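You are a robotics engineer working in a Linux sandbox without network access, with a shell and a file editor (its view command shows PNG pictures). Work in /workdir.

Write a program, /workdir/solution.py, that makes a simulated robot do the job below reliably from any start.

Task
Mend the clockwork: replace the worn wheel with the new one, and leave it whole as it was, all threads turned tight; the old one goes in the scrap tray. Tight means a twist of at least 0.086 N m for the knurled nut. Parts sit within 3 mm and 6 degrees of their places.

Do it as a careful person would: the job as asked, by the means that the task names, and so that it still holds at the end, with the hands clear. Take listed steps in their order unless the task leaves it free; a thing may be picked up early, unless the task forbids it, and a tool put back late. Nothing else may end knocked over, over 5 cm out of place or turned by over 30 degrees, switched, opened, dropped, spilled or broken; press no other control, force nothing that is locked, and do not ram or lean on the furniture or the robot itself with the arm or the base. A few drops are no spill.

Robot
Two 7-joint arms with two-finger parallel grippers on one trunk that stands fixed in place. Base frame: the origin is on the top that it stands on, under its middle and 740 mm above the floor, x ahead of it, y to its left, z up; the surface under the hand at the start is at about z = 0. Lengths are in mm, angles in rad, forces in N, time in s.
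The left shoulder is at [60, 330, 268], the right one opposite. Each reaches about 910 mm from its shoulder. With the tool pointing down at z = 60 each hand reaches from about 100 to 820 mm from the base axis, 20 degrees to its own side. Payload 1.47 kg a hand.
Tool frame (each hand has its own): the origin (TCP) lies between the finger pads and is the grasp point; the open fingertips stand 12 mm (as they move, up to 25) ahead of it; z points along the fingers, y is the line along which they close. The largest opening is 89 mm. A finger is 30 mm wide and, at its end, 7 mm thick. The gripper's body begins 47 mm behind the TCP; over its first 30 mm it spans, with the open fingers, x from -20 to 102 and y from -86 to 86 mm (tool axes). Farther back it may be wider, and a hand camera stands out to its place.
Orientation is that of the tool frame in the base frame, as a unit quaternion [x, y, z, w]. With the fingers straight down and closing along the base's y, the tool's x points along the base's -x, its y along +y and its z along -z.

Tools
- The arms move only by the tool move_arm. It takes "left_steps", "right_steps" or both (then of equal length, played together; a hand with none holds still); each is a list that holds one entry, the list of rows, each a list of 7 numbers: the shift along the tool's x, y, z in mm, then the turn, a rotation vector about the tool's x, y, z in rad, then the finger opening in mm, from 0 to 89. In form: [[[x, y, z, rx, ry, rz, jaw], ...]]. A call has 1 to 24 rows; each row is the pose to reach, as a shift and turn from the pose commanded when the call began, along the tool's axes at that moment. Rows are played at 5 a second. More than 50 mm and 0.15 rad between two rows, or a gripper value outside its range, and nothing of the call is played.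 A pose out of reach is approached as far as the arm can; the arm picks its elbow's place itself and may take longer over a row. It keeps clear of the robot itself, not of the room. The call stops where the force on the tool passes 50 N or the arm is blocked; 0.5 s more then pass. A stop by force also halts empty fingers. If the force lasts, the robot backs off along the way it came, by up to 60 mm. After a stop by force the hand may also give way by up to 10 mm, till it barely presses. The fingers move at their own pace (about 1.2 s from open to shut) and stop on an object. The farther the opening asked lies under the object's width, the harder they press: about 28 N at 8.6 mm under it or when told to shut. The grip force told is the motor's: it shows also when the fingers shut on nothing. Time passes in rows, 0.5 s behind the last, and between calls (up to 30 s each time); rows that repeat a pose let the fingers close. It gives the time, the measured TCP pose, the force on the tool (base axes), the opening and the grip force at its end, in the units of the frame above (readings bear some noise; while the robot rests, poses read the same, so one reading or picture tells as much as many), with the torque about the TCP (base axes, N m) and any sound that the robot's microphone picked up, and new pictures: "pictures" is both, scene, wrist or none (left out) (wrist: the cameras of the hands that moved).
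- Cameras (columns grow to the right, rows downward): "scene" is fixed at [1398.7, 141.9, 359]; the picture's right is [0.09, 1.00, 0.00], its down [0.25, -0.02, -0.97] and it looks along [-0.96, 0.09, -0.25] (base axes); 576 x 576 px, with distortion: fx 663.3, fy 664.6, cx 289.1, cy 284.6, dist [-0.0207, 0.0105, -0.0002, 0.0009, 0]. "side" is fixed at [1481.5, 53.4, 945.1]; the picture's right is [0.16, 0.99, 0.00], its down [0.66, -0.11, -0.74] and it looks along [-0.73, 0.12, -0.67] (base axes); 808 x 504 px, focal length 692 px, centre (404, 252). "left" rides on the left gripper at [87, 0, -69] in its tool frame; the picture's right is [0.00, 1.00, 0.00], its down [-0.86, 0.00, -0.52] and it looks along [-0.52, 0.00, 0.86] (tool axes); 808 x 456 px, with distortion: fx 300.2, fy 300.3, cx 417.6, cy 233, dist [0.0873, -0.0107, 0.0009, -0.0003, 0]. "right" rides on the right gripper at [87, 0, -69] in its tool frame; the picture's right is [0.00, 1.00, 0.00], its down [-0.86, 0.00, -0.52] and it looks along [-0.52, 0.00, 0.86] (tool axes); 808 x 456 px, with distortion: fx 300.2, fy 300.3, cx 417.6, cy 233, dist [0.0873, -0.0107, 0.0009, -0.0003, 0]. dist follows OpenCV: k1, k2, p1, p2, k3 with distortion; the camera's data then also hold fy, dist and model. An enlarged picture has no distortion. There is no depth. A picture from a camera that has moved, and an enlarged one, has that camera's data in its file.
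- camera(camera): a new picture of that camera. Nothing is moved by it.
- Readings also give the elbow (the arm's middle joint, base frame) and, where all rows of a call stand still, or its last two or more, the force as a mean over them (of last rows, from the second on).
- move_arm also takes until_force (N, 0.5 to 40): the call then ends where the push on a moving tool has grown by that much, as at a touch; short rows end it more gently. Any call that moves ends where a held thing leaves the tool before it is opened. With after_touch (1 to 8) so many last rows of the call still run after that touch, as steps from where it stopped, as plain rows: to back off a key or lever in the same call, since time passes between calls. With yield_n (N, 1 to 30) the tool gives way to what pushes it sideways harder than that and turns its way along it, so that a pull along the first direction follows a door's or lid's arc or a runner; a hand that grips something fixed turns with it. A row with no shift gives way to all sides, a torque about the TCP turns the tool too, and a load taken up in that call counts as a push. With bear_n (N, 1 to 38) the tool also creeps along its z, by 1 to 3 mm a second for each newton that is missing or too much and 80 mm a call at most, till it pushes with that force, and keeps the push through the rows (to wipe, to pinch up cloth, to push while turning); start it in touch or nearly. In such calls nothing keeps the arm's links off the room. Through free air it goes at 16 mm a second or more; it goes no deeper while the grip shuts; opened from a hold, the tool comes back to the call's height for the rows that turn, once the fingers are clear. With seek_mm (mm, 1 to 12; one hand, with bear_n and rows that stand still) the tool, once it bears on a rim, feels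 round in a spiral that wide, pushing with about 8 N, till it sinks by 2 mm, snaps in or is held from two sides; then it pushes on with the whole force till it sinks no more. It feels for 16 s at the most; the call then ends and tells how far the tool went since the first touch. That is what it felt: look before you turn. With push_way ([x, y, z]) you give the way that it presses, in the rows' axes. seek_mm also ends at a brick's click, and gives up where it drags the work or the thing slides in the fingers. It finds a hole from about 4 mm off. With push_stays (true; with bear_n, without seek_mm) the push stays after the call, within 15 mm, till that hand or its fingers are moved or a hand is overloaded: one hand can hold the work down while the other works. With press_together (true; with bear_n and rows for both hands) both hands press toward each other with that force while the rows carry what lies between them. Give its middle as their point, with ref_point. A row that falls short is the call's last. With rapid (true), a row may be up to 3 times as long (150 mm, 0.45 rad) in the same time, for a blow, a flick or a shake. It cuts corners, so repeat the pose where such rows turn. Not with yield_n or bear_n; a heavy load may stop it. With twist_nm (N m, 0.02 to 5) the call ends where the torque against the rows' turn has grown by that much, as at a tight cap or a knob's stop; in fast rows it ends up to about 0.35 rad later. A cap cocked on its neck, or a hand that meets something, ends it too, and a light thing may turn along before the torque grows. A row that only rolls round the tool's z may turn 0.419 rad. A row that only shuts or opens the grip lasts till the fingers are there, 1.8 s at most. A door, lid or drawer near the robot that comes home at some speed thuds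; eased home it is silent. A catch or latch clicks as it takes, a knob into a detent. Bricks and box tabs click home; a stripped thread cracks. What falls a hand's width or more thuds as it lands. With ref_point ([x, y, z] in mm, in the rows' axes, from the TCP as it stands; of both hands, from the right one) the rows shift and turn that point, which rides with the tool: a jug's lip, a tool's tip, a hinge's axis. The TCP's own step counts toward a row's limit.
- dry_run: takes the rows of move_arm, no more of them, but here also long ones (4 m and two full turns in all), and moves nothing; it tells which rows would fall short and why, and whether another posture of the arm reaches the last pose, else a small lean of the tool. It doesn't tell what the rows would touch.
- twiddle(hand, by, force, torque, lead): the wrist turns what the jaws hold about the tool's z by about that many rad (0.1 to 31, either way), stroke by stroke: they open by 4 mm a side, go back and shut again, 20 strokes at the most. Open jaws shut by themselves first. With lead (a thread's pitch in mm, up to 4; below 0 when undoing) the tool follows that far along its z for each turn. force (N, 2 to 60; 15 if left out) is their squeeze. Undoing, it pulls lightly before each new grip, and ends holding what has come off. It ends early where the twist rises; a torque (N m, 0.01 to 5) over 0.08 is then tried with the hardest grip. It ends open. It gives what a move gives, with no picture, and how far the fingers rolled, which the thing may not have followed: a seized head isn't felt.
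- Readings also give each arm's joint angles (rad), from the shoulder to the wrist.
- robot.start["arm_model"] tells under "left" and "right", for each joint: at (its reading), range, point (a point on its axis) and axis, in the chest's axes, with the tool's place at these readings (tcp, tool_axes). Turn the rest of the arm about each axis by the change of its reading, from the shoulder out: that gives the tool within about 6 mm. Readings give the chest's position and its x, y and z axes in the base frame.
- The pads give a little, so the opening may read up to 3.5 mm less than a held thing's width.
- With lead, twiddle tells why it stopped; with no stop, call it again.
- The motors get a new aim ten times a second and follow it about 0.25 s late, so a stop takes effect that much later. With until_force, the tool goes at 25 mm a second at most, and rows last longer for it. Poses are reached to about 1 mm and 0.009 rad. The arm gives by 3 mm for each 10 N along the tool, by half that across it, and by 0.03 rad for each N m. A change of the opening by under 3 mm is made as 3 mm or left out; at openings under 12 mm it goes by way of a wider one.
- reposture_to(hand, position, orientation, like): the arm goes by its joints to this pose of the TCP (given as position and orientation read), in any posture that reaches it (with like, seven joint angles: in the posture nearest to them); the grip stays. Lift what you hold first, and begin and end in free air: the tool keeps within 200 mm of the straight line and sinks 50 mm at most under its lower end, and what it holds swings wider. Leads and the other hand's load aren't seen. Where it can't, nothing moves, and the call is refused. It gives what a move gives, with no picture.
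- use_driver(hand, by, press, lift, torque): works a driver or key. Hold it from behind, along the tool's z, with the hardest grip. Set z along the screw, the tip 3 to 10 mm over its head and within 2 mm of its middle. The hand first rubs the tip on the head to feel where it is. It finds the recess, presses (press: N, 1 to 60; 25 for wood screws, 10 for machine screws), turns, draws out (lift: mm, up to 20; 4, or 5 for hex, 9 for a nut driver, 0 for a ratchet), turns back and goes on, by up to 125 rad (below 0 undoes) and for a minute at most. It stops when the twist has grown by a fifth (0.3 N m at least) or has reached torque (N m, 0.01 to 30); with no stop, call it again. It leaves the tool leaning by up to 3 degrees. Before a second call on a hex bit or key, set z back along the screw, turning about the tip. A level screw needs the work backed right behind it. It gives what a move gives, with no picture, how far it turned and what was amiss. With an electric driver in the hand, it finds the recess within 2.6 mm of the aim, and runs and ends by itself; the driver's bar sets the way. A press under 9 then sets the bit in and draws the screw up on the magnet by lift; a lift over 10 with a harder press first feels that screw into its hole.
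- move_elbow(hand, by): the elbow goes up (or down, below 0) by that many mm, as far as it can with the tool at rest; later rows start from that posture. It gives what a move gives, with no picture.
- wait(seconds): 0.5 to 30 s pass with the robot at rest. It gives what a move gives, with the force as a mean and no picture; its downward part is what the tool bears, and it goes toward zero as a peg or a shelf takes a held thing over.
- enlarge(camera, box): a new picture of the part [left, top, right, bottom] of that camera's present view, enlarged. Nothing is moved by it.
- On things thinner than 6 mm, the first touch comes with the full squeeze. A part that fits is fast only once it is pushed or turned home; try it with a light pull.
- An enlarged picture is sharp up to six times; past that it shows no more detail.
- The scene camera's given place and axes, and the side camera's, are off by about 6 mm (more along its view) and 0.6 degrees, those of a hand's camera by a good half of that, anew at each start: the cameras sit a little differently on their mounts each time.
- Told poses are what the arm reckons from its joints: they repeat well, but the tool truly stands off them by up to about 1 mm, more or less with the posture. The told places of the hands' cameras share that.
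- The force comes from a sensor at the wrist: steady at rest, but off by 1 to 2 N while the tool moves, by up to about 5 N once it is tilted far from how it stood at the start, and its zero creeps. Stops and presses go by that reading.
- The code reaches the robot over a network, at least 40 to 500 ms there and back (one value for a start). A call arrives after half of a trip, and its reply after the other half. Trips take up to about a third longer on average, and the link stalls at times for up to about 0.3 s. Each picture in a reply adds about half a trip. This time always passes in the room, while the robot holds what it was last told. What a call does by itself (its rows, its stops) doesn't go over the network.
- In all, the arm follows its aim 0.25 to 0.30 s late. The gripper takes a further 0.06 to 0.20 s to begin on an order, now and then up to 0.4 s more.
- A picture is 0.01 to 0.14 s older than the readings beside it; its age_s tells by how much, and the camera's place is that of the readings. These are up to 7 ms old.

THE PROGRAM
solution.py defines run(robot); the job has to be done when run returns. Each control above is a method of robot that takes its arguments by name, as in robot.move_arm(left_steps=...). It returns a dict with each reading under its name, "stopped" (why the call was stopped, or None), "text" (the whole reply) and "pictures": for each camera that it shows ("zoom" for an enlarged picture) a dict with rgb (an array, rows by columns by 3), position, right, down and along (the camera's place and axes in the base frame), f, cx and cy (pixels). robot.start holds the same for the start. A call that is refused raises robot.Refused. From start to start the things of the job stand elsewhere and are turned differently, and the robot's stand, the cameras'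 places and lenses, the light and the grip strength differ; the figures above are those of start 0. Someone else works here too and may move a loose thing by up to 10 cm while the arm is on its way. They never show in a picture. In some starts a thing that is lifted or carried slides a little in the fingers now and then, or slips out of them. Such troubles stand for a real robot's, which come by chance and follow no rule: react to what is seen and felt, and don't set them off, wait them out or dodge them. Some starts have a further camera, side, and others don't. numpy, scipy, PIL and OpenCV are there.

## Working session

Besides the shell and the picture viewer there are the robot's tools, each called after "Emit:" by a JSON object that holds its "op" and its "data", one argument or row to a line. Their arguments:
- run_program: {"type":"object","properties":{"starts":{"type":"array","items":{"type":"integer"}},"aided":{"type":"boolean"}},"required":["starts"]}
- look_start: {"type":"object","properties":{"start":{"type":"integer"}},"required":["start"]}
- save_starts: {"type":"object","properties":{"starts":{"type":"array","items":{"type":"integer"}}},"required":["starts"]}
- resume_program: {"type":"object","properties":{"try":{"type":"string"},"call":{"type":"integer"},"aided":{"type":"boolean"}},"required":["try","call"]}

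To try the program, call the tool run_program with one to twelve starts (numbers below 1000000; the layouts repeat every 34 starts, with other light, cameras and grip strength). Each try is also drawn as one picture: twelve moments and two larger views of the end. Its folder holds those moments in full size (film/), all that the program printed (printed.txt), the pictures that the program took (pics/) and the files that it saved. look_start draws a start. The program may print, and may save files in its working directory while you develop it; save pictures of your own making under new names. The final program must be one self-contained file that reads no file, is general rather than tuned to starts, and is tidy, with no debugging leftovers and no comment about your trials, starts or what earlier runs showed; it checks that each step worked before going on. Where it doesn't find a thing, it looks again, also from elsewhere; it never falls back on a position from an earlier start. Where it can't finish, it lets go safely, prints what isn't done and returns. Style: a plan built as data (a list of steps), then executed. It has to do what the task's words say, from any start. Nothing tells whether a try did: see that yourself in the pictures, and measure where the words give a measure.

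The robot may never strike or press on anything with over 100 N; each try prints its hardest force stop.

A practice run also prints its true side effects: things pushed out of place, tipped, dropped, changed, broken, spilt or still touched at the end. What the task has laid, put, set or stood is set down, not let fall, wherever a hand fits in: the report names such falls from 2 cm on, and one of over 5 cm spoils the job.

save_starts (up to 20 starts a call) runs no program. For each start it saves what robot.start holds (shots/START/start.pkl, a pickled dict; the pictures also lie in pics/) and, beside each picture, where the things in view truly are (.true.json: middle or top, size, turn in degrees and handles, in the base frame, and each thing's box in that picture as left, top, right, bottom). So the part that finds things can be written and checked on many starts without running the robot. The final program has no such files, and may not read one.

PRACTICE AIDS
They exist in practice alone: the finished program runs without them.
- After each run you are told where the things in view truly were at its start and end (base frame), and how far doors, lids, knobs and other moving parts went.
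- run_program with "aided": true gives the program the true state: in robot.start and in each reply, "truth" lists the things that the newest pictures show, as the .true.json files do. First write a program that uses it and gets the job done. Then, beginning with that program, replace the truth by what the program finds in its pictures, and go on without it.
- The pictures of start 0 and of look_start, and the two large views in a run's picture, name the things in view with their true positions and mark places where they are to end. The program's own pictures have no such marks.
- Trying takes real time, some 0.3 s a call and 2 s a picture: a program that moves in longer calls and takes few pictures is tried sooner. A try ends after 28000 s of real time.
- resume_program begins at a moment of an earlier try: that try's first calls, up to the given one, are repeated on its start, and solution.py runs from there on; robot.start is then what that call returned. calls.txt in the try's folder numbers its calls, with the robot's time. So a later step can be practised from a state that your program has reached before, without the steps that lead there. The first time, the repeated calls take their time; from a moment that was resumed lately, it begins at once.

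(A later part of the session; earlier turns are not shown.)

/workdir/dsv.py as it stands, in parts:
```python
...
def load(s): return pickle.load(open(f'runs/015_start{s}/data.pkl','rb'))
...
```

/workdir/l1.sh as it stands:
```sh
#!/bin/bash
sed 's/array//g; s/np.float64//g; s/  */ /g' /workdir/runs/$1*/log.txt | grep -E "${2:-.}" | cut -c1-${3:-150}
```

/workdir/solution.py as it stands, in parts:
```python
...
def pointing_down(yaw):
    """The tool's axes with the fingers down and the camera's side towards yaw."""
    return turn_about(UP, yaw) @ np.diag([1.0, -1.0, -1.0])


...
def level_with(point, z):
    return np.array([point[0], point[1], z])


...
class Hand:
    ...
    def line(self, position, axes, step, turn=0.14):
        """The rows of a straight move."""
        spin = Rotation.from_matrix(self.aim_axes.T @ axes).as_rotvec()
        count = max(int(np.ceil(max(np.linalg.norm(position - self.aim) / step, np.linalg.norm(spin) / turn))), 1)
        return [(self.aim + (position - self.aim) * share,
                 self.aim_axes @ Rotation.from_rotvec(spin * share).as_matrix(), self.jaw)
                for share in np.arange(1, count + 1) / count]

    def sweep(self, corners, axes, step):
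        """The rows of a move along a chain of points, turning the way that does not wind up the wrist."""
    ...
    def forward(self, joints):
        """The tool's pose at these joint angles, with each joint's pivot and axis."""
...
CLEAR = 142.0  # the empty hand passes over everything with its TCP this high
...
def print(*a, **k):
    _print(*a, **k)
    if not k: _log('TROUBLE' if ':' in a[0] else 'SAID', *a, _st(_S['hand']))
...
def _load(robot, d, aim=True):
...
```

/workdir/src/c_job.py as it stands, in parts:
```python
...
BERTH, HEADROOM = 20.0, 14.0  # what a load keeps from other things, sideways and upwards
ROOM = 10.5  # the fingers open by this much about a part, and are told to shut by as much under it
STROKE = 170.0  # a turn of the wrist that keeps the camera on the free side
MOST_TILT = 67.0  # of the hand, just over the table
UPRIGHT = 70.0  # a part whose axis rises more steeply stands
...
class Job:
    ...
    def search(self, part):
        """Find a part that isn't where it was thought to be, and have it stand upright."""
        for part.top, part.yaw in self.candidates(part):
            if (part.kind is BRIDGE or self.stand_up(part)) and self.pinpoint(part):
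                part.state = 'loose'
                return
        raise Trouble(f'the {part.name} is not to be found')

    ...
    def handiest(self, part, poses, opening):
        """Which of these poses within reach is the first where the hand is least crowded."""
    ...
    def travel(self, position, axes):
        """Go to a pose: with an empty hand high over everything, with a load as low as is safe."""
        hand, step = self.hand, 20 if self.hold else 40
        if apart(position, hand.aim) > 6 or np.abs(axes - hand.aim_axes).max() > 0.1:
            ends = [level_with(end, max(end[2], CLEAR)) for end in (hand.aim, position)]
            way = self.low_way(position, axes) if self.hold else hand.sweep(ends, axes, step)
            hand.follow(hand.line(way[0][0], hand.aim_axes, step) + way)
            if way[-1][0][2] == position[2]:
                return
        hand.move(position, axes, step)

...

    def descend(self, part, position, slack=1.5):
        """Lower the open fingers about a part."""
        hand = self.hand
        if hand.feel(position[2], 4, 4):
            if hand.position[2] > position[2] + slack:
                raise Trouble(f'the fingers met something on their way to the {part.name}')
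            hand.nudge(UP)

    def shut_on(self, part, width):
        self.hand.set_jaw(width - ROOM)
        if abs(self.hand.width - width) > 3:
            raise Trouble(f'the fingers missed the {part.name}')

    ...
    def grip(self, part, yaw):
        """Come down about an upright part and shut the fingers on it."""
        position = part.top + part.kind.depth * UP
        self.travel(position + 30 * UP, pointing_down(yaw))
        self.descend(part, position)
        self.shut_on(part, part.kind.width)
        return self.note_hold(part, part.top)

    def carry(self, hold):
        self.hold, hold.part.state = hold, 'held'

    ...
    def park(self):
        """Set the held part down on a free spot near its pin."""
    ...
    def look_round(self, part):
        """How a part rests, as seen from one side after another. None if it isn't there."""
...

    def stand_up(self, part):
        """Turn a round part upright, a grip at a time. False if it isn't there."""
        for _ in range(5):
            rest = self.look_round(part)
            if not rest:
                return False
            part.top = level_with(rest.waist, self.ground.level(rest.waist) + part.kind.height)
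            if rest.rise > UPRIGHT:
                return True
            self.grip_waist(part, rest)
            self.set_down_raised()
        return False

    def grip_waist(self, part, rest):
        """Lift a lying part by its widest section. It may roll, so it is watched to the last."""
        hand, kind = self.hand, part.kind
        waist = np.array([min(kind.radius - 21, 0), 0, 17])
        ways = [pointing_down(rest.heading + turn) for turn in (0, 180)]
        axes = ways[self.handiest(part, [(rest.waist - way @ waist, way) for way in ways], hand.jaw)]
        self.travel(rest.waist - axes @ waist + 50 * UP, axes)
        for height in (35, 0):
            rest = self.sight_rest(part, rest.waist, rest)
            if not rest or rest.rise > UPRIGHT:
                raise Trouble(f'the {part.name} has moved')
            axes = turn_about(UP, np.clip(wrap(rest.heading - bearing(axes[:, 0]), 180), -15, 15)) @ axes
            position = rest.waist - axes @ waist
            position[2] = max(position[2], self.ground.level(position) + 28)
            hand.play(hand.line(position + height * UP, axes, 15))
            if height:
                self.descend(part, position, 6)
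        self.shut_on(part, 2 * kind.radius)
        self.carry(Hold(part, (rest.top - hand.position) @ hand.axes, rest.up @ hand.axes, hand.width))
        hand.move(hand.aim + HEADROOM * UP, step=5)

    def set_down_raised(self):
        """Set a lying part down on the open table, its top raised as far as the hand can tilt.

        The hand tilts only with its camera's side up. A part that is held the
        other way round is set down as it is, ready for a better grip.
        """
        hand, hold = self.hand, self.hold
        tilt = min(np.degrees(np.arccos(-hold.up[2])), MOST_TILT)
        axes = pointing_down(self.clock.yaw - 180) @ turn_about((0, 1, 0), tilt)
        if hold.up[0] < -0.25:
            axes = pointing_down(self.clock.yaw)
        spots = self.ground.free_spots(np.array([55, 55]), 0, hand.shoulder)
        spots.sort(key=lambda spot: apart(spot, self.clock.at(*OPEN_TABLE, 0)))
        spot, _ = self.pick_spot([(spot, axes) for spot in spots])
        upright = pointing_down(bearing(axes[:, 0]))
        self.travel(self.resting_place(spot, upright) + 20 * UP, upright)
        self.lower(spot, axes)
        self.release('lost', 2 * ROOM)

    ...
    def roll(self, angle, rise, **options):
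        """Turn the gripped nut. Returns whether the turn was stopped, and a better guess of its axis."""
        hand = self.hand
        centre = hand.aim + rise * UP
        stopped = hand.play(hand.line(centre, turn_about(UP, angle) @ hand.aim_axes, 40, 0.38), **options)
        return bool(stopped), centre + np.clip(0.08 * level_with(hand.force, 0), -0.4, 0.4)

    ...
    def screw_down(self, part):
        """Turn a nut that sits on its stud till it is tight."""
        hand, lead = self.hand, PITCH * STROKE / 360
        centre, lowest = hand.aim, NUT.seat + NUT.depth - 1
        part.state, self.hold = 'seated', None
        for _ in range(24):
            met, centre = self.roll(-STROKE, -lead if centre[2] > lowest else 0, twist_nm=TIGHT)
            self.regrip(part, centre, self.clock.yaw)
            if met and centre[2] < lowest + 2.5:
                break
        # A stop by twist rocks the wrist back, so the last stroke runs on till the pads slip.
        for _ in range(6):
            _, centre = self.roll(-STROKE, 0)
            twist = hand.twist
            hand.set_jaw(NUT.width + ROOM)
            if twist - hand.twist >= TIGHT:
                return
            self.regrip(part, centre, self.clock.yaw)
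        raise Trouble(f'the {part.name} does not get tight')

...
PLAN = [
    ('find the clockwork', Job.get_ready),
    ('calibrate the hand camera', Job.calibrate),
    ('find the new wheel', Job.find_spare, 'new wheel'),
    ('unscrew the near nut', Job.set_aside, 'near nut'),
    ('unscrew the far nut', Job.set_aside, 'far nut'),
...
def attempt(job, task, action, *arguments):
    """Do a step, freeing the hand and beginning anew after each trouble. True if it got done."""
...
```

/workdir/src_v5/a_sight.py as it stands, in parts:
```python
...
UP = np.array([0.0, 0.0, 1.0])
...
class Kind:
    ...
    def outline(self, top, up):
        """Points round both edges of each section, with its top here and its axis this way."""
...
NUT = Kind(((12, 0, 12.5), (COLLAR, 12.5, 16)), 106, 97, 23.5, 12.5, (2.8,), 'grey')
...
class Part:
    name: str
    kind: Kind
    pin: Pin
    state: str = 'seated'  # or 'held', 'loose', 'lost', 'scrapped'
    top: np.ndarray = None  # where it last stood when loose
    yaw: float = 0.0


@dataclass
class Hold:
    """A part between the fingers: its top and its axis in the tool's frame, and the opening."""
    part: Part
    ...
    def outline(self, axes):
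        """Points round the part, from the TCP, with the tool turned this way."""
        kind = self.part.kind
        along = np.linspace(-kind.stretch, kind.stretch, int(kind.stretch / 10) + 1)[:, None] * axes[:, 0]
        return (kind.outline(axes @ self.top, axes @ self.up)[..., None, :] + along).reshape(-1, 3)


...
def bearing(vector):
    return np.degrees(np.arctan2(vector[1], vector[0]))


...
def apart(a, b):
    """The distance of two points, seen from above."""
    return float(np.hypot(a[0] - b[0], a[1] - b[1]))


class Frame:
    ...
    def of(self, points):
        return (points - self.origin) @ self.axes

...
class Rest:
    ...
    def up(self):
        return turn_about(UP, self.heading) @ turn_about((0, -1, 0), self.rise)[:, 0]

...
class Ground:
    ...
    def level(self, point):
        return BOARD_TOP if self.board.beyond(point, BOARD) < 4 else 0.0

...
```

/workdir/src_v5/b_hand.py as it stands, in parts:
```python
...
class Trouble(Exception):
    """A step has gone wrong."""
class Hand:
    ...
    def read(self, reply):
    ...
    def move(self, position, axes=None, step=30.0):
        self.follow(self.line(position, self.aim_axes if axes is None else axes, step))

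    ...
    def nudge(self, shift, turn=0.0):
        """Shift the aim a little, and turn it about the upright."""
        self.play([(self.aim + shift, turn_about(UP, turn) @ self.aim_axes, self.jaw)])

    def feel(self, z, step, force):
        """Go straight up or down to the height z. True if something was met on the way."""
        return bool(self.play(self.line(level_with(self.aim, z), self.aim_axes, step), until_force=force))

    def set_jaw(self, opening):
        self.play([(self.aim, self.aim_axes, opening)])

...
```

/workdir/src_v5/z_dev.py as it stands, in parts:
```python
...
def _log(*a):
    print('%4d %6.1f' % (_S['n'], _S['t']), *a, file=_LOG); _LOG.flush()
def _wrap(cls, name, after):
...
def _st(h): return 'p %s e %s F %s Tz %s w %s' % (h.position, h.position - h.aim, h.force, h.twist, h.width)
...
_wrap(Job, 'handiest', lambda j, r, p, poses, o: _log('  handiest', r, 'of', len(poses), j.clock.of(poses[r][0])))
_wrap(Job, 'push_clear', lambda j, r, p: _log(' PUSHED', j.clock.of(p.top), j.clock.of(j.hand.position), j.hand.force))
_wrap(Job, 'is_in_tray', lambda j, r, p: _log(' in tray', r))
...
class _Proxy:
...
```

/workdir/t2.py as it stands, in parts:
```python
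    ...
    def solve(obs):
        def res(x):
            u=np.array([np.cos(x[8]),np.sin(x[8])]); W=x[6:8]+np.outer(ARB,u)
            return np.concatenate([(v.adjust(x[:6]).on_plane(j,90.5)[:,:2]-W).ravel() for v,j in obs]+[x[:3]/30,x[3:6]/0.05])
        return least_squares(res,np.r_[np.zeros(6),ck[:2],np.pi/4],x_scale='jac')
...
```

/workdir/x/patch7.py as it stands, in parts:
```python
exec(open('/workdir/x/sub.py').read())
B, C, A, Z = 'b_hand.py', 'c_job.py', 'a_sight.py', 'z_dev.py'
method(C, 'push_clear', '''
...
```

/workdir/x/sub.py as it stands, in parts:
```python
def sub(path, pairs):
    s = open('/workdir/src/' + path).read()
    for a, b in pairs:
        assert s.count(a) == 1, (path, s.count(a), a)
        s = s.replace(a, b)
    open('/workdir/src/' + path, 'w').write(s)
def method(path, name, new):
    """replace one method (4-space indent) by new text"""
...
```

View /workdir/v/a.png

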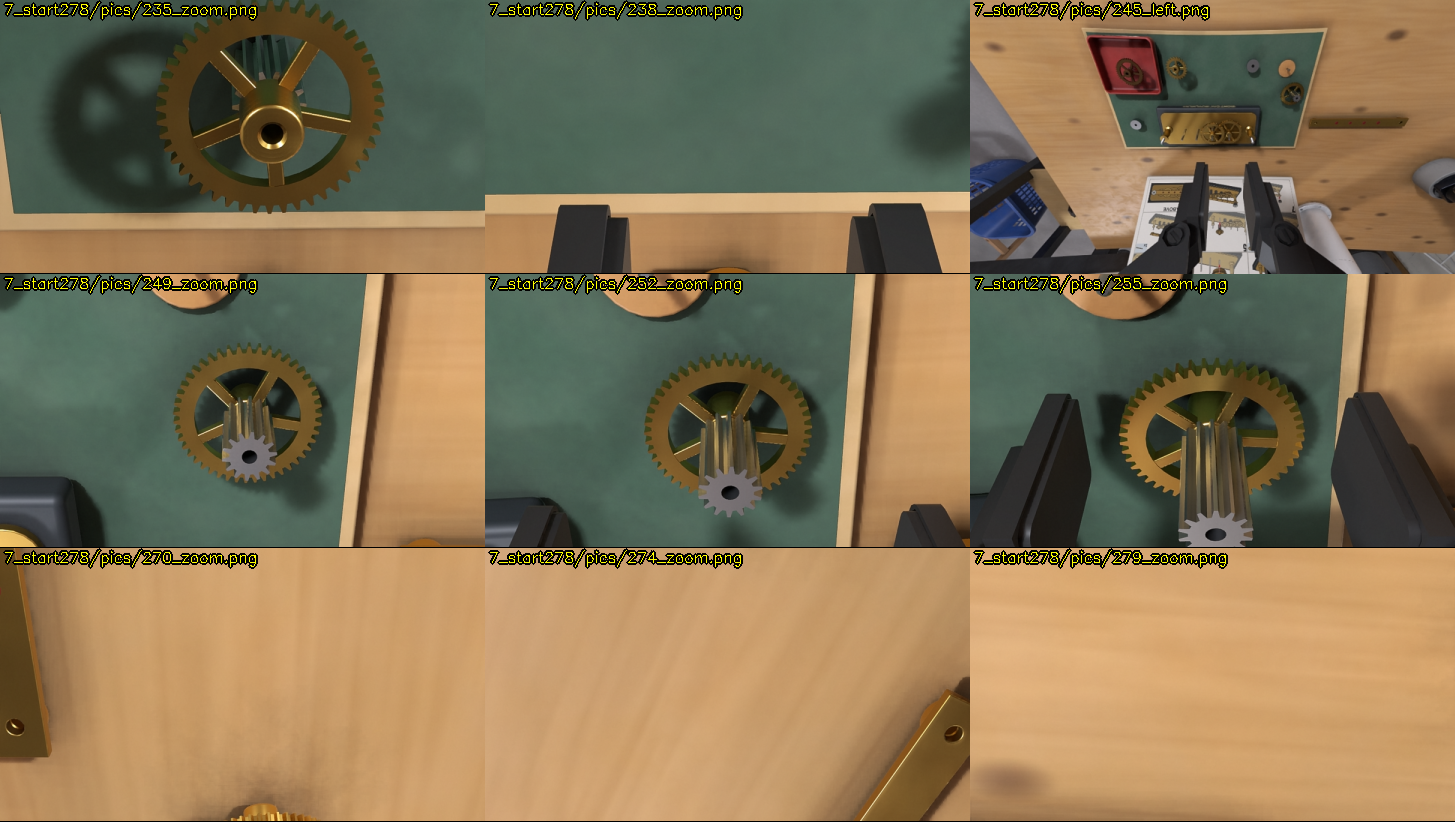

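```bash
cd /workdir && ./l1.sh 037_start282 "." 190 | awk '/STEP unscrew the near/{p=1} /STEP unscrew the far/{p=0} p' | grep -v "roll\|feel to 12" | head -50; echo ...;  ./l1.sh 037_start282 "." 190 | awk '/STEP screw the near/{p=1} p' | head -42
```

```text
 18 37.9 STEP unscrew the near nut
 20 41.8 strays True [(([-158., -122.]), ([21., 20.])), (([-206., -179.]), ([12., 12.]))]
 22 48.0 clock [533.76 244.44] 44.92
 24 50.7 rings 0.88
 24 50.7 sight (([-92.66, -0.37, 106. ]), ([-0.66, -0.37, 0. ]), 44.8)
 24 50.7 onpin near nut (([-92.66, -0.37, 106. ]), ([-0.66, -0.37]))
 26 54.9 feel to 118.5 False p [468.5 178.4 118. ] e [ 0.1 -0.4 -0.5] F [-0.1 0. 0.2] Tz -0.01 w 34.1
 27 56.4 jaw 13 p [468.6 178.4 118.1] e [ 0.2 -0.4 -0.4] F [-0.1 0. 0.7] Tz 0.01 w 23.5 gf 24.4
 28 56.4 rings 0.93
 28 56.4 sight (([-92.77, -0.45, 106. ]), ([-0.11, -0.08, 0. ]), 44.9)
 28 56.4 hold near nut [ 0.01 -0.33 12.1 ] tilt [-0.04 0.11]
 64 158.9 rings 0.91
 64 158.9 sight (([-91.77, -0.36, 116.7 ]), ([0.22, 0.04, 0. ]), 44.9)
 64 158.9 hold near nut [ 0.2 -0.05 12.5 ] tilt [0.11 0.04]
 64 158.9 PIN near nut [-92.66 -0.37] [-92.77 -0.45]
 64 158.9 handiest 5 of 150 [ -92.18 -133.52 40.52]
 64 158.9 way near nut -92,0,111 -92,-29,110 -92,-59,94 -92,-89,54 -92,-118,72 -92,-133,72
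 65 158.9 STOP stopped in row 9 (left hand): the held thing left the tool; the commanded pose is now the measured one
 65 162.3 SOUND ['heard: thud']
 65 162.3 TROUBLE unscrew the near nut: it slipped out of the fingers p [539.3 108. 96. ] e [0. 0. 0.] F [-0.1 0.2 -0.3] Tz 0.0 w 13.2
 67 165.4 ELBOW [0.28 0.3 0.16] [ 0.56 0.3 -0.14] [ 0.32 0.26 -0.54] dt 1.4 
 68 166.7 ELBOW [ 0.56 0.3 -0.14] [ 0.81 0.33 -0.41] [ 0.32 0.46 -0.24] dt 1.3 
 70 169.2 clock [533.8 244.15] 44.93
 72 171.8 rings 0.66
 72 171.8 sight (([-82.64, -0.45, 106. ]), ([10.02, -0.08, 0. ]), 44.9)
 72 171.8 onpin near nut None
 74 176.3 strays True [(([-157., -123.]), ([21., 20.]))]
 74 176.3 places near nut [([-94.6 , -82.33])]
 76 181.7 rings 0.32
 76 181.7 rest (([-93.91, -87.08, 24. ]), -99, 0)
 76 181.7 handiest 0 of 2 [-95.25 -95.98 41. ]
 78 185.7 ELBOW [ 0.71 0.28 -0.29] [ 0.86 0.3 -0.46] [0.28 0.6 0.08] dt 1.3 
 80 187.2 rest (([-93.38, -86.95, 24. ]), -99, 0)
 82 191.5 feel to 41.0 False p [534.6 109.2 40.4] e [ 0.22 -0.15 -0.6 ] F [0.3 0. 0.2] Tz 0.0 w 45.1
 83 191.5 rest (([-93.54, -86.87, 24. ]), -100, 0)
 85 195.0 jaw 14 p [533.4 109.3 40.9] e [-0.74 0.05 -0.1 ] F [ 0. 0.2 -0.1] Tz 0.0 w 23.1 gf 22.6
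 86 196.6 WAIST [-2.28 -0.57 16.9 ] [ 1. -0. 0.] 23.1
 86 196.6 handiest 78 of 150 [-393.34 -102.44 26.56]
 86 196.6 way near nut -95,-95,72 -124,-96,72 -153,-96,76 -182,-97,76 -211,-98,72 -241,-98,67 -270,-99,38 -299,-99,14 -328,-100,14 -358,-101,14 -387,-101,13 -416,-102,20 -416,-102,20
 87 196.6 STOP stopped in row 6 (left hand): the held thing left the tool; the commanded pose is now the measured one
 87 198.7 TROUBLE unscrew the near nut: it slipped out of the fingers p [521.9 96.5 101.2] e [0. 0. 0.] F [0.3 0.4 0.1] Tz 0.0 w 13.2
 90 206.3 ELBOW [ 0.89 0.22 -0.77] [ 0.59 0.18 -0.46] [ 0.02 -0.29 0.28] dt 1.4 
 91 206.3 clock [533.87 244.14] 44.9
 93 208.9 rings 0.65
 93 208.9 sight (([-82.82, -0.66, 106. ]), ([ 9.84, -0.29, -0. ]), 45.0)
 93 208.9 onpin near nut None
 95 214.7 ELBOW [ 0.56 0.31 -0.29] [ 0.65 0.33 -0.41] [-0.02 -0.02 -0.12] dt 1.3 
 96 214.7 strays True [(([-157., -123.]), ([21., 21.]))]
 96 214.7 places near nut [([-88.23, -64.21])]
 98 221.7 rings 0.93
...
 374 804.4 STEP screw the near nut tight
 376 810.3 ELBOW [ 0.49 0.31 -0.2 ] [ 0.68 0.33 -0.45] [-0.21 0. -0.02] dt 1.3 
 377 810.3 strays True [(([-160., -122.]), ([24., 24.]))]
 379 815.5 clock [533.67 244.03] 44.89
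 379 815.5 handiest 1 of 8 [-86.74 -63.64 40.5 ]
 381 820.1 rings 0.94
 381 820.1 sight (([-87.04, -63.87, 28. ]), ([-0.3 , -0.23, 0. ]), -45.3)
 383 822.1 rings 0.93
 383 822.1 sight (([-86.9 , -63.67, 28. ]), ([0.14, 0.2 , 0. ]), -45.2)
 383 822.1 pinpoint near nut True [517.04 137.6 28. ]
 385 826.1 feel to 40.5 True p [517.5 137.8 56.8] e [0.45 0.14 0. ] F [0. 0.2 1. ] Tz 0.0 w 34.3
 385 826.1 TROUBLE screw the near nut tight: the fingers met something on their way to the near nut p [517.5 137.8 56.8] e [0.45 0.14 0. ] F [0. 0.2 1. ] Tz 0.0 w 34.3
 388 830.6 strays True [(([-161., -122.]), ([23., 24.]))]
 390 835.9 clock [533.71 244.26] 44.9
 390 835.9 handiest 1 of 8 [-87.09 -63.79 40.5 ]
 392 840.4 rings 0.93
 392 840.4 sight (([-87.13, -63.86, 28. ]), ([-0.04, -0.07, 0. ]), -45.2)
 394 842.4 rings 0.92
 394 842.4 sight (([-87.08, -64.02, 28. ]), ([ 0.06, -0.16, -0. ]), -45.2)
 394 842.4 pinpoint near nut True [517.22 137.45 28. ]
 396 846.1 feel to 40.5 True p [518. 137.2 56.8] e [ 0.67 -0.24 0. ] F [-0.2 0. 1.1] Tz 0.0 w 34.3
 396 846.1 TROUBLE screw the near nut tight: the fingers met something on their way to the near nut p [518. 137.2 56.8] e [ 0.67 -0.24 0. ] F [-0.2 0. 1.1] Tz 0.0 w 34.3
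 399 850.7 strays True [(([-161., -122.]), ([23., 24.]))]
 401 856.0 clock [533.62 244.38] 44.91
 401 856.0 handiest 1 of 8 [-87.11 -64.15 40.5 ]
 403 860.5 rings 0.94
 403 860.5 sight (([-87.16, -64.39, 28. ]), ([-0.06, -0.24, 0. ]), -45.0)
 405 862.5 rings 0.92
 405 862.5 sight (([-87.07, -64.04, 28. ]), ([ 0.1 , 0.35, -0. ]), -45.0)
 405 862.5 pinpoint near nut True [517.16 137.56 28. ]
 407 866.3 feel to 40.5 True p [517.8 136.7 56.8] e [ 0.61 -0.79 0. ] F [0.1 0. 0.9] Tz -0.02 w 34.3
 407 866.3 TROUBLE screw the near nut tight: the fingers met something on their way to the near nut p [517.8 136.7 56.8] e [ 0.61 -0.79 0. ] F [0.1 0. 0.9] Tz -0.02 w 34.3
 410 870.8 strays True [(([-160., -123.]), ([23., 24.]))]
 412 876.1 clock [533.75 243.96] 44.92
 412 876.1 handiest 1 of 8 [-86.87 -63.64 40.5 ]
 414 881.9 ELBOW [ 0.68 0.2 -0.29] [ 0.81 0.21 -0.43] [-0.05 0.09 -0.22] dt 1.2 
 415 881.9 rings 0.93
 415 881.9 sight (([-86.97, -63.71, 28. ]), ([-0.1 , -0.07, 0. ]), -45.0)
 417 883.9 rings 0.93
 417 883.9 sight (([-86.79, -63.57, 28. ]), ([0.18, 0.14, 0. ]), -45.1)
 417 883.9 pinpoint near nut True [517.17 137.66 28. ]
 419 887.7 feel to 40.5 True p [517.8 138. 56.6] e [0.58 0.43 0. ] F [-0.1 0. 1.3] Tz -0.02 w 34.3
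```

```bash
cd /workdir && cat > x/flip.py <<'E'
import sys; sys.path.insert(0,'/workdir')
import pickle, numpy as np, glob
from solution import *
from solution import _load
import builtins; print=builtins.print
d=pickle.load(open('runs/037_start278/state_8.pkl','rb'))
class R: pass
r=R(); r.start=pickle.load(open('shots/0/start.pkl','rb'))
j=_load(r,d); c=j.clock; h=j.hand
print(h.ranges)
q=np.array([0.749, 0.653, -0.398, 2.072, 1.192, 1.552, -2.798])
p,ax,_,_=h.forward(q); h.aim,h.aim_axes=p,ax; print(p,ax[:,2])
def track(q,rows):
    for k,(p,ax,_) in enumerate(rows):
        for _ in range(20):
            tcp,tool,pv,sp=h.forward(q)
            e=np.r_[(p-tcp)/300,Rotation.from_matrix(ax@tool.T).as_rotvec()]
            J=np.c_[np.cross(sp,tcp-pv)/300,sp].T
            q=q+J.T@np.linalg.solve(J@J.T+1e-3*np.eye(6),e)
        if k%3==0: print(q)
    return q
goal=np.array([293,-37,150.]); axes=pointing_down(c.yaw)
ends=[level_with(e,max(e[2],CLEAR)) for e in (p,goal)]
way=h.sweep(ends,axes,40)
track(q,h.line(way[0][0],ax,40)+way)
E
python3 x/flip.py; rm -f log.txt; ./l1.sh 037_start277 "." 170 | awk '/STEP screw the near/{p=1} p' | grep -v "rings\|sight" | sed -n 8,75p | cut -c1-135
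```

```text
[[-3.05 -2.02 -3.05 -0.05 -3.05 -1.66 -3.05]
 [ 3.05  2.06  3.05  3.16  3.05  3.11  3.05]]
[336.98   6.47  42.7 ] [-0.65 -0.65 -0.39]
[ 0.76  0.56 -0.42  2.1   1.16  1.57 -2.74]
[ 0.79  0.39 -0.46  2.13  1.1   1.61 -2.62]
[ 0.88  0.17 -0.48  2.38  1.23  1.29 -2.51]
[ 0.97 -0.05 -0.44  2.57  1.38  0.92 -2.37]
[ 1.05 -0.18 -0.32  2.67  1.59  0.54 -2.23]
[ 1.14 -0.2  -0.18  2.66  1.83  0.2  -2.1 ]
[ 1.23 -0.13 -0.1   2.57  1.96 -0.09 -1.87]
[ 1.83  0.01 -0.66  2.34  2.44 -0.34 -2.1 ]
[ 1.76  0.17 -0.63  2.14  2.76 -0.53 -2.15]
[ 1.68  0.31 -0.6   1.96  2.96 -0.71 -2.1 ]
[ 1.6   0.42 -0.6   1.81  3.13 -0.86 -2.01]
[ 1.53  0.49 -0.6   1.71  3.27 -0.98 -1.89]
[ 1.47  0.53 -0.62  1.66  3.41 -1.05 -1.75]
 415 809.7 jaw 13 p [602. 53.3 40.7] e [ 0.14 -0.1 0.2 ] F [-0.3 0. -0.3] Tz 0.0 w 23.2 gf 21.9
 416 809.7 hold near nut [-0.39 -0.02 12.7 ] tilt [ 0.04 -0.11]
 417 811.5 way near nut -86,-134,72 -89,-104,35 -92,-74,70 -92,-45,107 -92,-15,111 -92,0,110
 420 816.0 shift near nut [ 0. -0.2 0. ]
 421 817.2 nudge [ 0.49 -0.25 -4. ] 0.01 p [503.5 143.8 134.1] e [-0.13 0.22 0.54] F [ 0.1 -0.6 -1. ] Tz -0.01 w 23.2
 422 818.1 nudge [ 0.09 0.05 -4. ] 0.01 p [503.4 143.7 129.5] e [-0.32 0.06 -0.06] F [-0.2 -0.4 -0.7] Tz -0.01 w 23.2
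 423 820.8 feel to 118.5 True p [503.2 143.7 123.8] e [-0.52 0.06 0. ] F [-0.3 -0.4 -0.3] Tz 0.0 w 23.2
 423 820.8 ENTERED near nut p [503.2 143.7 123.8] e [-0.52 0.06 0. ] F [-0.3 -0.4 -0.3] Tz 0.0 w 23.2
 424 823.1 roll False yaw -125 p [504.4 145.1 123.3] e [ 0.68 1.46 -0.12] F [ 0.8 1.8 -0.9] Tz 0.0 w 23.2 c [-91.92 -0.82 123.42]
 426 829.5 roll False yaw -125 p [504. 144.6 123.1] e [0.22 0.82 0.06] F [ 0.6 1.8 -0.5] Tz -0.01 w 23.6 c [-91.78 -0.75 123.04]
 428 836.3 roll False yaw -125 p [504. 144.2 122.5] e [ 0.17 0.27 -0.17] F [-0.4 0.6 -0.4] Tz -0.03 w 23.6 c [-91.77 -0.69 122.67]
 430 842.7 roll False yaw -125 p [503.8 144. 122. ] e [ 0. 0.03 -0.29] F [-0.7 -0.2 -0.7] Tz 0.01 w 23.2 c [-91.82 -0.66 122.29]
 432 849.1 roll False yaw -125 p [504.2 144.5 122. ] e [0.46 0.54 0.09] F [-0.2 0.5 -0.6] Tz -0.03 w 23.6 c [-91.8 -0.62 121.91]
 434 855.9 roll False yaw -125 p [504. 144.3 121.1] e [ 0.28 0.3 -0.43] F [ 0.2 -0.2 -0.8] Tz -0.02 w 23.6 c [-91.8 -0.65 121.53]
 436 862.4 roll False yaw -125 p [503.9 144.3 120.8] e [ 0.16 0.32 -0.36] F [-0.2 -0.1 -0.6] Tz -0.02 w 23.2 c [-91.82 -0.64 121.16]
 438 868.8 roll False yaw -125 p [503.8 144.1 120.9] e [0.08 0.13 0.12] F [-0.5 -0.5 -0.4] Tz 0.0 w 23.6 c [-91.88 -0.64 120.78]
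 440 875.0 roll False yaw -125 p [503.8 144.2 120.1] e [ 0.12 0.27 -0.3 ] F [-0.4 -0.4 -0.5] Tz -0.01 w 23.6 c [-91.92 -0.64 120.4 ]
 442 881.2 roll False yaw -125 p [504.1 144.5 119.9] e [ 0.45 0.6 -0.12] F [ 0.2 1.2 -0.7] Tz 0.0 w 23.2 c [-91.84 -0.58 120.02]
 444 887.6 roll False yaw -125 p [503.9 144.2 119.1] e [ 0.23 0.2 -0.54] F [-1. 0. -0.9] Tz -0.03 w 23.6 c [-91.9 -0.53 119.64]
 446 894.2 roll False yaw -125 p [504. 144.5 118.9] e [ 0.41 0.5 -0.37] F [ 0.6 -0.7 -0.6] Tz -0.03 w 23.6 c [-91.91 -0.6 119.27]
 448 900.5 roll True yaw -88 p [503.9 144.2 118.7] e [0. 0. 0.] F [-1.1 0.4 -0.5] Tz 0.0 w 23.2 c [-91.95 -0.52 118.89]
 450 906.5 roll False yaw -125 p [503.6 143.7 118.7] e [ 0.05 -0.27 -0.19] F [-0.9 -0.4 -0.7] Tz 0.04 w 23.6 c [-92.02 -0.49 118.89]
 451 907.6 jaw 34 p [503.6 143.7 118.7] e [ 0.05 -0.27 -0.19] F [-0.4 -0.4 -1. ] Tz -0.01 w 33.6 gf 0.0
 453 913.6 roll False yaw -125 p [503.4 143.3 119.4] e [-0.08 -0.64 0.51] F [-1.3 -0.1 -0.5] Tz 0.08 w 23.6 c [-92.1 -0.42 118.89]
 454 914.7 jaw 34 p [503.4 143.3 119.4] e [-0.08 -0.64 0.51] F [-0.3 -0.4 -1.3] Tz -0.01 w 33.6 gf 0.1
 456 920.8 roll False yaw -125 p [503. 143. 119.5] e [-0.37 -0.93 0.61] F [-1. -1.5 -0.6] Tz 0.04 w 23.6 c [-92.24 -0.45 118.89]
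 457 921.9 jaw 34 p [503.6 143.9 119.4] e [ 0.23 -0.03 0.51] F [-0.2 -0.7 -0.9] Tz -0.01 w 33.6 gf 0.0
 459 927.9 roll False yaw -125 p [503.3 143.4 119.3] e [ 0.01 -0.41 0.41] F [-0.2 -0.8 -1. ] Tz 0.05 w 23.6 c [-92.3 -0.48 118.89]
 460 929.2 jaw 34 p [503.3 143.4 119.3] e [ 0.01 -0.41 0.41] F [-0.3 -0.4 -1. ] Tz -0.02 w 33.6 gf 0.2
 462 935.2 roll False yaw -125 p [503.3 143.3 119.3] e [ 0.02 -0.45 0.41] F [-1.7 0. -0.4] Tz 0.02 w 23.6 c [-92.39 -0.39 118.89]
 463 936.6 jaw 34 p [503.3 143.2 119.2] e [ 0.02 -0.55 0.31] F [-0.3 -0.4 -1.3] Tz -0.01 w 33.6 gf 0.0
 465 942.8 roll False yaw -125 p [502.8 142.6 119.5] e [-0.34 -1.15 0.61] F [-1.8 -1.7 -0.5] Tz 0.07 w 23.6 c [-92.59 -0.38 118.89]
 466 944.0 jaw 34 p [503.6 143.6 119.4] e [ 0.46 -0.15 0.51] F [-0.5 -1. -1. ] Tz -0.01 w 33.6 gf 0.0
 467 947.7 TROUBLE screw the near nut tight: the near nut does not get tight p [503.3 143.7 119.2] e [0.3 0.09 0.31] F [-0.2 -0.6 -0.8]
 468 948.8 jaw 34 p [503.3 143.7 119.2] e [0.3 0.09 0.31] F [ 0. -0.7 -1. ] Tz -0.01 w 33.6 gf 0.1
 471 955.4 ELBOW [ 0.5 0.53 -0.22] [ 0.63 0.55 -0.44] [0.41 0.27 0.18] dt 1.2 
 472 955.4 strays True [(([-161., -122.]), ([23., 23.])), (([-208., -179.]), ([12., 12.]))]
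 474 960.2 clock [568.25 209.22] 44.85
 476 961.6 clock [568.29 209.26] 44.86
 478 964.0 onpin near nut (([-92.18, -0.45, 106. ]), ([0.17, 0.04]))
 480 967.6 feel to 118.5 False p [503.3 144.8 118. ] e [ 0.15 0.8 -0.5 ] F [-0.4 -0.6 -1.2] Tz -0.02 w 33.6
 481 968.9 jaw 13 p [503.6 144.3 118.3] e [ 0.45 0.3 -0.2 ] F [ 1.4 -2.1 -1. ] Tz 0.0 w 23.6 gf 22.3
 482 968.9 hold near nut [-0.66 -0.04 12.3 ] tilt [ 0.26 -0.02]
 484 975.5 roll False yaw 45 p [503.9 144.2 118.8] e [ 0.75 0.2 -0.08] F [-0.3 -0.3 -0.7] Tz 0.0 w 23.2 c [-92.24 -0.31 118.88]
 486 982.0 roll False yaw 45 p [503.7 144.5 119.1] e [ 0.58 0.53 -0.16] F [ 0.9 1.6 -0.4] Tz -0.02 w 23.6 c [-92.1 -0.27 119.26]
 488 988.5 roll False yaw 45 p [503.9 144.7 119.8] e [0.7 0.6 0.17] F [ 1.1 0.4 -1.1] Tz 0.0 w 23.6 c [-92.01 -0.31 119.63]
 490 994.9 roll False yaw 45 p [503.9 144.6 120. ] e [ 0.62 0.47 -0.01] F [ 1.7 1.1 -0.9] Tz 0.0 w 23.2 c [-91.85 -0.35 120.01]
 492 1001.3 roll False yaw 45 p [503.6 144.3 120.3] e [ 0.18 0.08 -0.09] F [-0.7 -1.3 -0.7] Tz 0.01 w 23.6 c [-91.97 -0.38 120.39]
 494 1008.1 roll False yaw 45 p [503.9 144.3 121.3] e [0.54 0.18 0.53] F [ 0. -0.6 -0.9] Tz 0.01 w 23.6 c [-92. -0.42 120.77]
 496 1014.6 roll False yaw 45 p [504.1 144.6 120.8] e [ 0.74 0.53 -0.34] F [ 0.4 -0.3 -0.7] Tz 0.0 w 23.2 c [-91.99 -0.46 121.14]
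 498 1021.2 roll False yaw 45 p [504. 144.7 121.4] e [ 0.6 0.65 -0.12] F [ 1.6 0.5 -1.1] Tz 0.0 w 23.6 c [-91.88 -0.52 121.52]
 500 1027.6 roll False yaw 45 p [503.9 144.6 122.4] e [0.38 0.51 0.5 ] F [ 1.1 0.8 -0.8] Tz -0.01 w 23.6 c [-91.77 -0.53 121.9 ]
 501 1028.8 feel to 127.9 True p [503.9 144.7 122.4] e [0.38 0.61 0. ] F [ 0.6 0.4 -0.9] Tz 0.0 w 23.6
 504 1036.1 roll False yaw 45 p [503.8 144.5 122.6] e [0.19 0.35 0.32] F [-0.2 -0.2 -0.5] Tz 0.01 w 23.2 c [-91.79 -0.53 122.28]
 505 1037.4 feel to 128.3 True p [503.8 144.5 122.6] e [0.19 0.35 0. ] F [ 0.1 -0.4 -0.9] Tz 0.0 w 23.2
 508 1044.7 roll False yaw 45 p [503.4 144.1 123.1] e [-0.2 -0.03 0.44] F [-0.1 -1.7 -0.9] Tz -0.02 w 23.6 c [-91.89 -0.62 122.66]
 509 1045.9 feel to 128.7 True p [503.4 144.1 123.1] e [-0.2 -0.03 0. ] F [ 0. -1.2 -1. ] Tz 0.01 w 23.6
 512 1053.0 roll False yaw 45 p [503.8 144.5 123.3] e [0.21 0.5 0.27] F [-0.2 -0.7 -0.5] Tz 0.0 w 23.6 c [-91.94 -0.65 123.03]
 513 1054.2 feel to 129.0 True p [503.8 144.5 123.3] e [0.21 0.5 0. ] F [-0.1 -0.4 -1. ] Tz 0.0 w 23.6
 516 1061.5 roll False yaw 45 p [503.7 144.4 123.2] e [ 0.13 0.46 -0.21] F [ 0.2 -0.4 -0.8] Tz -0.02 w 23.2 c [-91.95 -0.69 123.41]
 517 1062.6 feel to 129.4 True p [503.7 144.4 123.2] e [0.13 0.46 0. ] F [ 0.1 -0.6 -0.7] Tz 0.0 w 23.2
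 520 1069.9 roll False yaw 45 p [503.8 144.5 123.4] e [ 0.21 0.59 -0.39] F [-0.1 -0.6 -0.9] Tz -0.01 w 23.6 c [-91.99 -0.72 123.79]
 521 1072.0 feel to 129.8 False p [503.7 144.2 129.7] e [ 0.11 0.29 -0.09] F [-0.1 -0.6 -1.8] Tz -0.01 w 23.6
 522 1072.0 hold near nut [-1.5 -0.48 12.5 ] tilt [0.06 0.15]
 522 1072.0 PIN near nut [-92.35 -0.49] [-92.38 -0.38]
 524 1073.3 shift near nut [0.36 0.54 0. ]
 525 1074.5 nudge [ 1.08 -0.04 -4. ] 0.04 p [504.1 144.2 134.1] e [-0. 0.24 0.64] F [-0.1 -0.6 -1.3] Tz -0.01 w 23.6
 526 1075.4 nudge [-0.22 0.46 -4. ] 0.04 p [503.7 144.7 129.7] e [-0.18 0.29 0.24] F [ 0.1 -0.7 -1.1] Tz 0.0 w 23.6
```

```bash
cd /workdir && cat > x/tw.py <<'E'
import glob,re,sys
for d in sorted(sum([glob.glob('runs/%s*'%p) for p in sys.argv[1:]],[])):
    L=open(d+'/log.txt').read().split('\n'); out=[]; gf=[]
    for i,l in enumerate(L):
        m=re.search(r'jaw 13 .*gf ([\d.]+)',l)
        if m: gf.append(float(m.group(1)))
        if 'STEP screw' in l: out.append('|')
        if 'roll True' in l: out.append('T%s'%re.search(r'yaw (-?\d+)',l).group(1))
        if ' roll ' in l and 'jaw 34' in L[i+1]:
            out.append('%.2f'%(float(re.search(r'Tz (-?[\d.]+)',l).group(1))-float(re.search(r'Tz (-?[\d.]+)',L[i+1]).group(1))))
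    print(d[5:], 'gf %.0f'%(sum(gf)/max(len(gf),1)), ' '.join(out))
E
python3 x/tw.py 029 030 032 037
```

```text
029_start208 gf 25 | T-86 0.10 | T-84 0.16
029_start209 gf 27 | T-89 0.10 0.10 0.13 | T-86 0.14
029_start210 gf 28 
029_start211 gf 24 
029_start212 gf 22 | T-85 0.16 | T-87 0.08 0.08 0.10
029_start213 gf 27 | T-90 0.19 | T-86 0.13
029_start214 gf 26 | T-86 0.12 | T-93 0.16
029_start215 gf 22 | T-90 0.03 0.12 | T-87 0.17
029_start217 gf 27 | T-89 0.14 | T-86 0.10
029_start218 gf 21 
029_start219 gf 27 | T-87 0.07 0.10 | T-88 0.13
029_start220 gf 27 | T-88 0.12 | T-87 0.11
030_start221 gf 26 | T-87 0.12 | T-84 0.19
030_start222 gf 27 | T-88 0.09 0.05 0.10 | T-84 0.13
030_start223 gf 27 | T-87 0.13 | T-85 0.12
030_start224 gf 27 | T-87 0.12 | T-83 0.18
030_start225 gf 27 | T-88 0.10 0.08 0.10 0.11 | T-86 0.12
030_start226 gf 27 | T-87 0.14 | T-85 0.15
030_start227 gf 27 | T-90 0.10 | T-90 0.07 0.12
030_start228 gf 27 | T-89 0.13 | T-88 0.15
030_start229 gf 24 | T-91 -0.04 0.13 | T-85 0.13
030_start230 gf 27 | T-85 0.12 | T-88 0.15
030_start231 gf 21 | T-85 0.11 | T-84 0.06 0.08 0.12
030_start232 gf 24 | T-90 0.17 | T-87 0.15
032_start238 gf 27 
032_start240 gf 27 | T-84 | T-91 0.14
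032_start244 gf 27 | T-86 | T-87 0.08 0.07 0.13
032_start260 gf 25 | T-87 | T-86 0.05 0.10
032_start261 gf 25 
032_start264 gf 27 | T-88 | T-82 0.15
037_start272 gf 22 | T-86 0.13 | T-86 0.12
037_start273 gf 27 | T-87 0.11 | T-88 0.13
037_start275 gf 26 | T-90 0.16 | T-88 0.18
037_start277 gf 22 | T-87 0.09 0.06 0.12 | T-88 0.05 0.09 0.05 0.07 0.03 0.08 T-87 0.14
037_start278 gf 27 
037_start280 gf 24 | T-87 0.11 | T-86 0.15
037_start282 gf 25 | T-83 0.09 0.12 |
037_start283 gf 27 | T-87 0.17 | T-89 0.16
037_start290 gf 27 | T-86 0.09 0.07 0.09 0.13 | T-90 0.11
037_start294 gf 27 | T-86 0.15 | T-84 0.17
037_start295 gf 27 | T-89 0.12 | T-85 0.17
037_start302 gf 27 | T-88 0.18 | T-86 0.16
```

```bash
cd /workdir && python3 - <<'E'
exec(open('/workdir/x/sub.py').read())
sub('a_sight.py',[("""    yaw: float = 0.0


@dataclass
class Hold""","""    yaw: float = 0.0
    baulked: np.ndarray = None  # where the fingers could not get round it


@dataclass
class Hold""")])
method('c_job.py','descend','''    def descend(self, part, position, slack=1.5):
        """Lower the open fingers about a part."""
        hand = self.hand
        if hand.feel(position[2], 4, 4):
            if hand.position[2] > position[2] + slack:
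                if part.state == 'loose':
                    part.state = 'lost'
                part.baulked = part.top
                raise Trouble(f'the fingers met something on their way to the {part.name}')
            hand.nudge(UP)
''')
method('c_job.py','stand_up','''    def stand_up(self, part):
        """Have a round part stand upright in the open, a grip at a time. False if it isn't there."""
        for _ in range(6):
            rest = self.look_round(part)
            if not rest:
                return False
            part.top = level_with(rest.waist, self.ground.level(rest.waist) + part.kind.height)
            if part.baulked is not None and apart(part.baulked, part.top) < 10:
                self.pinch_crest(part, rest)
                self.park()
            elif rest.rise > UPRIGHT:
                return True
            else:
                self.grip_waist(part, rest)
                self.set_down_raised()
        return False

    def pinch_crest(self, part, rest):
        """Lift a hemmed-in part by its highest bit, with the middle or the edge of the fingertips."""
        hand = self.hand
        points = part.kind.outline(rest.top, rest.up).reshape(-1, 3)
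        tips = points[:, 2].max() - 8
        crest = points[points[:, 2] > tips]
        turns = range(0, 360, 15) if abs(rest.rise) > UPRIGHT else (90, 270)
        ways = [pointing_down(rest.heading + turn) for turn in turns]
        middle = level_with(crest.max(0) + crest.min(0), 2 * (tips + 25)) / 2
        poses = [(middle + aside * axes[:, 0], axes) for aside in (0, -8, 8) for axes in ways]
        hand.jaw, part.baulked = np.ptp(crest @ ways[0][:, 1]) + ROOM, None
        position, axes = poses[self.handiest(part, poses, hand.jaw)]
        self.travel(position + 30 * UP, axes)
        self.descend(part, position, 3)
        hand.set_jaw(0)
        if hand.width < 2:
            raise Trouble(f'the fingers missed the {part.name}')
        self.lift(part, rest)

    def lift(self, part, rest):
        hand = self.hand
        self.carry(Hold(part, (rest.top - hand.position) @ hand.axes, rest.up @ hand.axes, hand.width))
        hand.move(hand.aim + HEADROOM * UP, step=5)
''')
sub('c_job.py',[("""        self.shut_on(part, 2 * kind.radius)
        self.carry(Hold(part, (rest.top - hand.position) @ hand.axes, rest.up @ hand.axes, hand.width))
        hand.move(hand.aim + HEADROOM * UP, step=5)
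""","""        self.shut_on(part, 2 * kind.radius)
        self.lift(part, rest)
"""),
("""        other way round is set down as it is, ready for a better grip.
        \"\"\"
        hand, hold = self.hand, self.hold
        tilt = min(np.degrees(np.arccos(-hold.up[2])), MOST_TILT)
""","""        other way round is set down as it is, ready for a better grip. A wheel
        on its head is only tipped onto its rim and hub, lest it roll away.
        \"\"\"
        hand, hold = self.hand, self.hold
        tilt = np.degrees(np.arccos(-hold.up[2]))
        tilt = 45 if tilt > 160 and hold.part.kind is not NUT else min(tilt, MOST_TILT)
"""),
("""        hand, step = self.hand, 20 if self.hold else 40
""","""        hand, step = self.hand, 20 if self.hold else 40
        if hand.aim_axes[2, 2] > -0.8 > axes[2, 2]:  # turning a tilted hand would flip the wrist
            hand.move(level_with(hand.aim, CLEAR), pointing_down(bearing(hand.aim_axes[:, 0])))
"""),
("""        for _ in range(6):
            _, centre = self.roll(-STROKE, 0)""","""        for _ in range(12):
            _, centre = self.roll(-STROKE, 0)"""),
])
sub('z_dev.py',[("_wrap(Job, 'push_clear', lambda j, r, p: _log(' PUSHED', j.clock.of(p.top), j.clock.of(j.hand.position), j.hand.force))","_wrap(Job, 'pinch_crest', lambda j, r, p, rest: _log(' PINCHED', j.hold.top, j.hold.up, j.hold.width, _st(j.hand)))")])
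E
cat > x/e6.py <<'E'
def run(robot):
    j = _load(_Proxy(robot), _D[0])
    attempt(j, *PLAN[12])
    attempt(j, *PLAN[-1])
E
./tb.sh x/e6.py runs/037_start282/state_12.pkl; python3 -c "
import pickle; print(pickle.load(open('/workdir/runs/037_start282/state_12.pkl','rb'))['n'], pickle.load(open('/workdir/runs/037_start278/state_8.pkl','rb'))['n'])"
```

```text
374 190
```

Emit:
{"op": "resume_program", "data": {
  "try": "037_start282",
  "call": 374
}}

```text
start 282: the program ran to its end; ended at 1064 s after 113 calls; force stops 0; side effects: none; picture: runs/038_start282/film.png
truly, at the start (base frame, mm): barrel wheel middle [502.0, 212.0, 50.0], turned 45.0 degrees; six spoke wheel middle [527.0, 238.0, 53.0], turned 45.0 degrees; escape wheel middle [572.0, 282.0, 60.0], turned 45.0 degrees; new wheel middle [472.0, 38.0, 33.0], turned -147.0 degrees; movement bridge middle [534.0, 244.0, 85.0], turned 45.0 degrees; knurled nut middle [469.0, 179.0, 98.0], turned 45.0 degrees; knurled nut middle [599.0, 309.0, 98.0], turned 45.0 degrees; worn wheel middle [551.0, 261.0, 57.0], turned 45.0 degrees; scrap tray top [732.0, 258.0, 16.0], turned 45.0 degrees; clock leaflet middle [346.0, 438.0, 133.0], turned 41.0 degrees; clockwork middle [534.0, 244.0, 55.0], turned 45.0 degrees; green project board middle [576.0, 202.0, 16.0], turned 45.0 degrees; scrap tray middle [732.0, 258.0, 23.0], turned 45.0 degrees
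truly, at the end (base frame, mm): barrel wheel middle [502.0, 212.0, 50.0], turned 45.0 degrees; six spoke wheel middle [527.0, 237.0, 53.0], turned 45.0 degrees; escape wheel middle [572.0, 282.0, 60.0], turned 45.0 degrees; new wheel middle [551.0, 261.0, 57.0], turned -102.0 degrees; movement bridge middle [534.0, 243.0, 84.0], turned 45.0 degrees; knurled nut middle [469.0, 179.0, 98.0], turned -172.0 degrees; knurled nut middle [599.0, 309.0, 98.0], turned 79.0 degrees; worn wheel middle [721.0, 257.0, 37.0], turned 0.0 degrees; scrap tray top [732.0, 258.0, 16.0], turned 45.0 degrees; clockwork middle [534.0, 244.0, 55.0], turned 45.0 degrees; green project board middle [576.0, 201.0, 16.0], turned 45.0 degrees; scrap tray middle [732.0, 258.0, 23.0], turned 45.0 degrees; clock leaflet middle [346.0, 438.0, 133.0], turned 41.0 degrees
screw the near nut tight: the fingers met something on their way to the near nut
screw the near nut tight: the near nut has slid between the fingers
```

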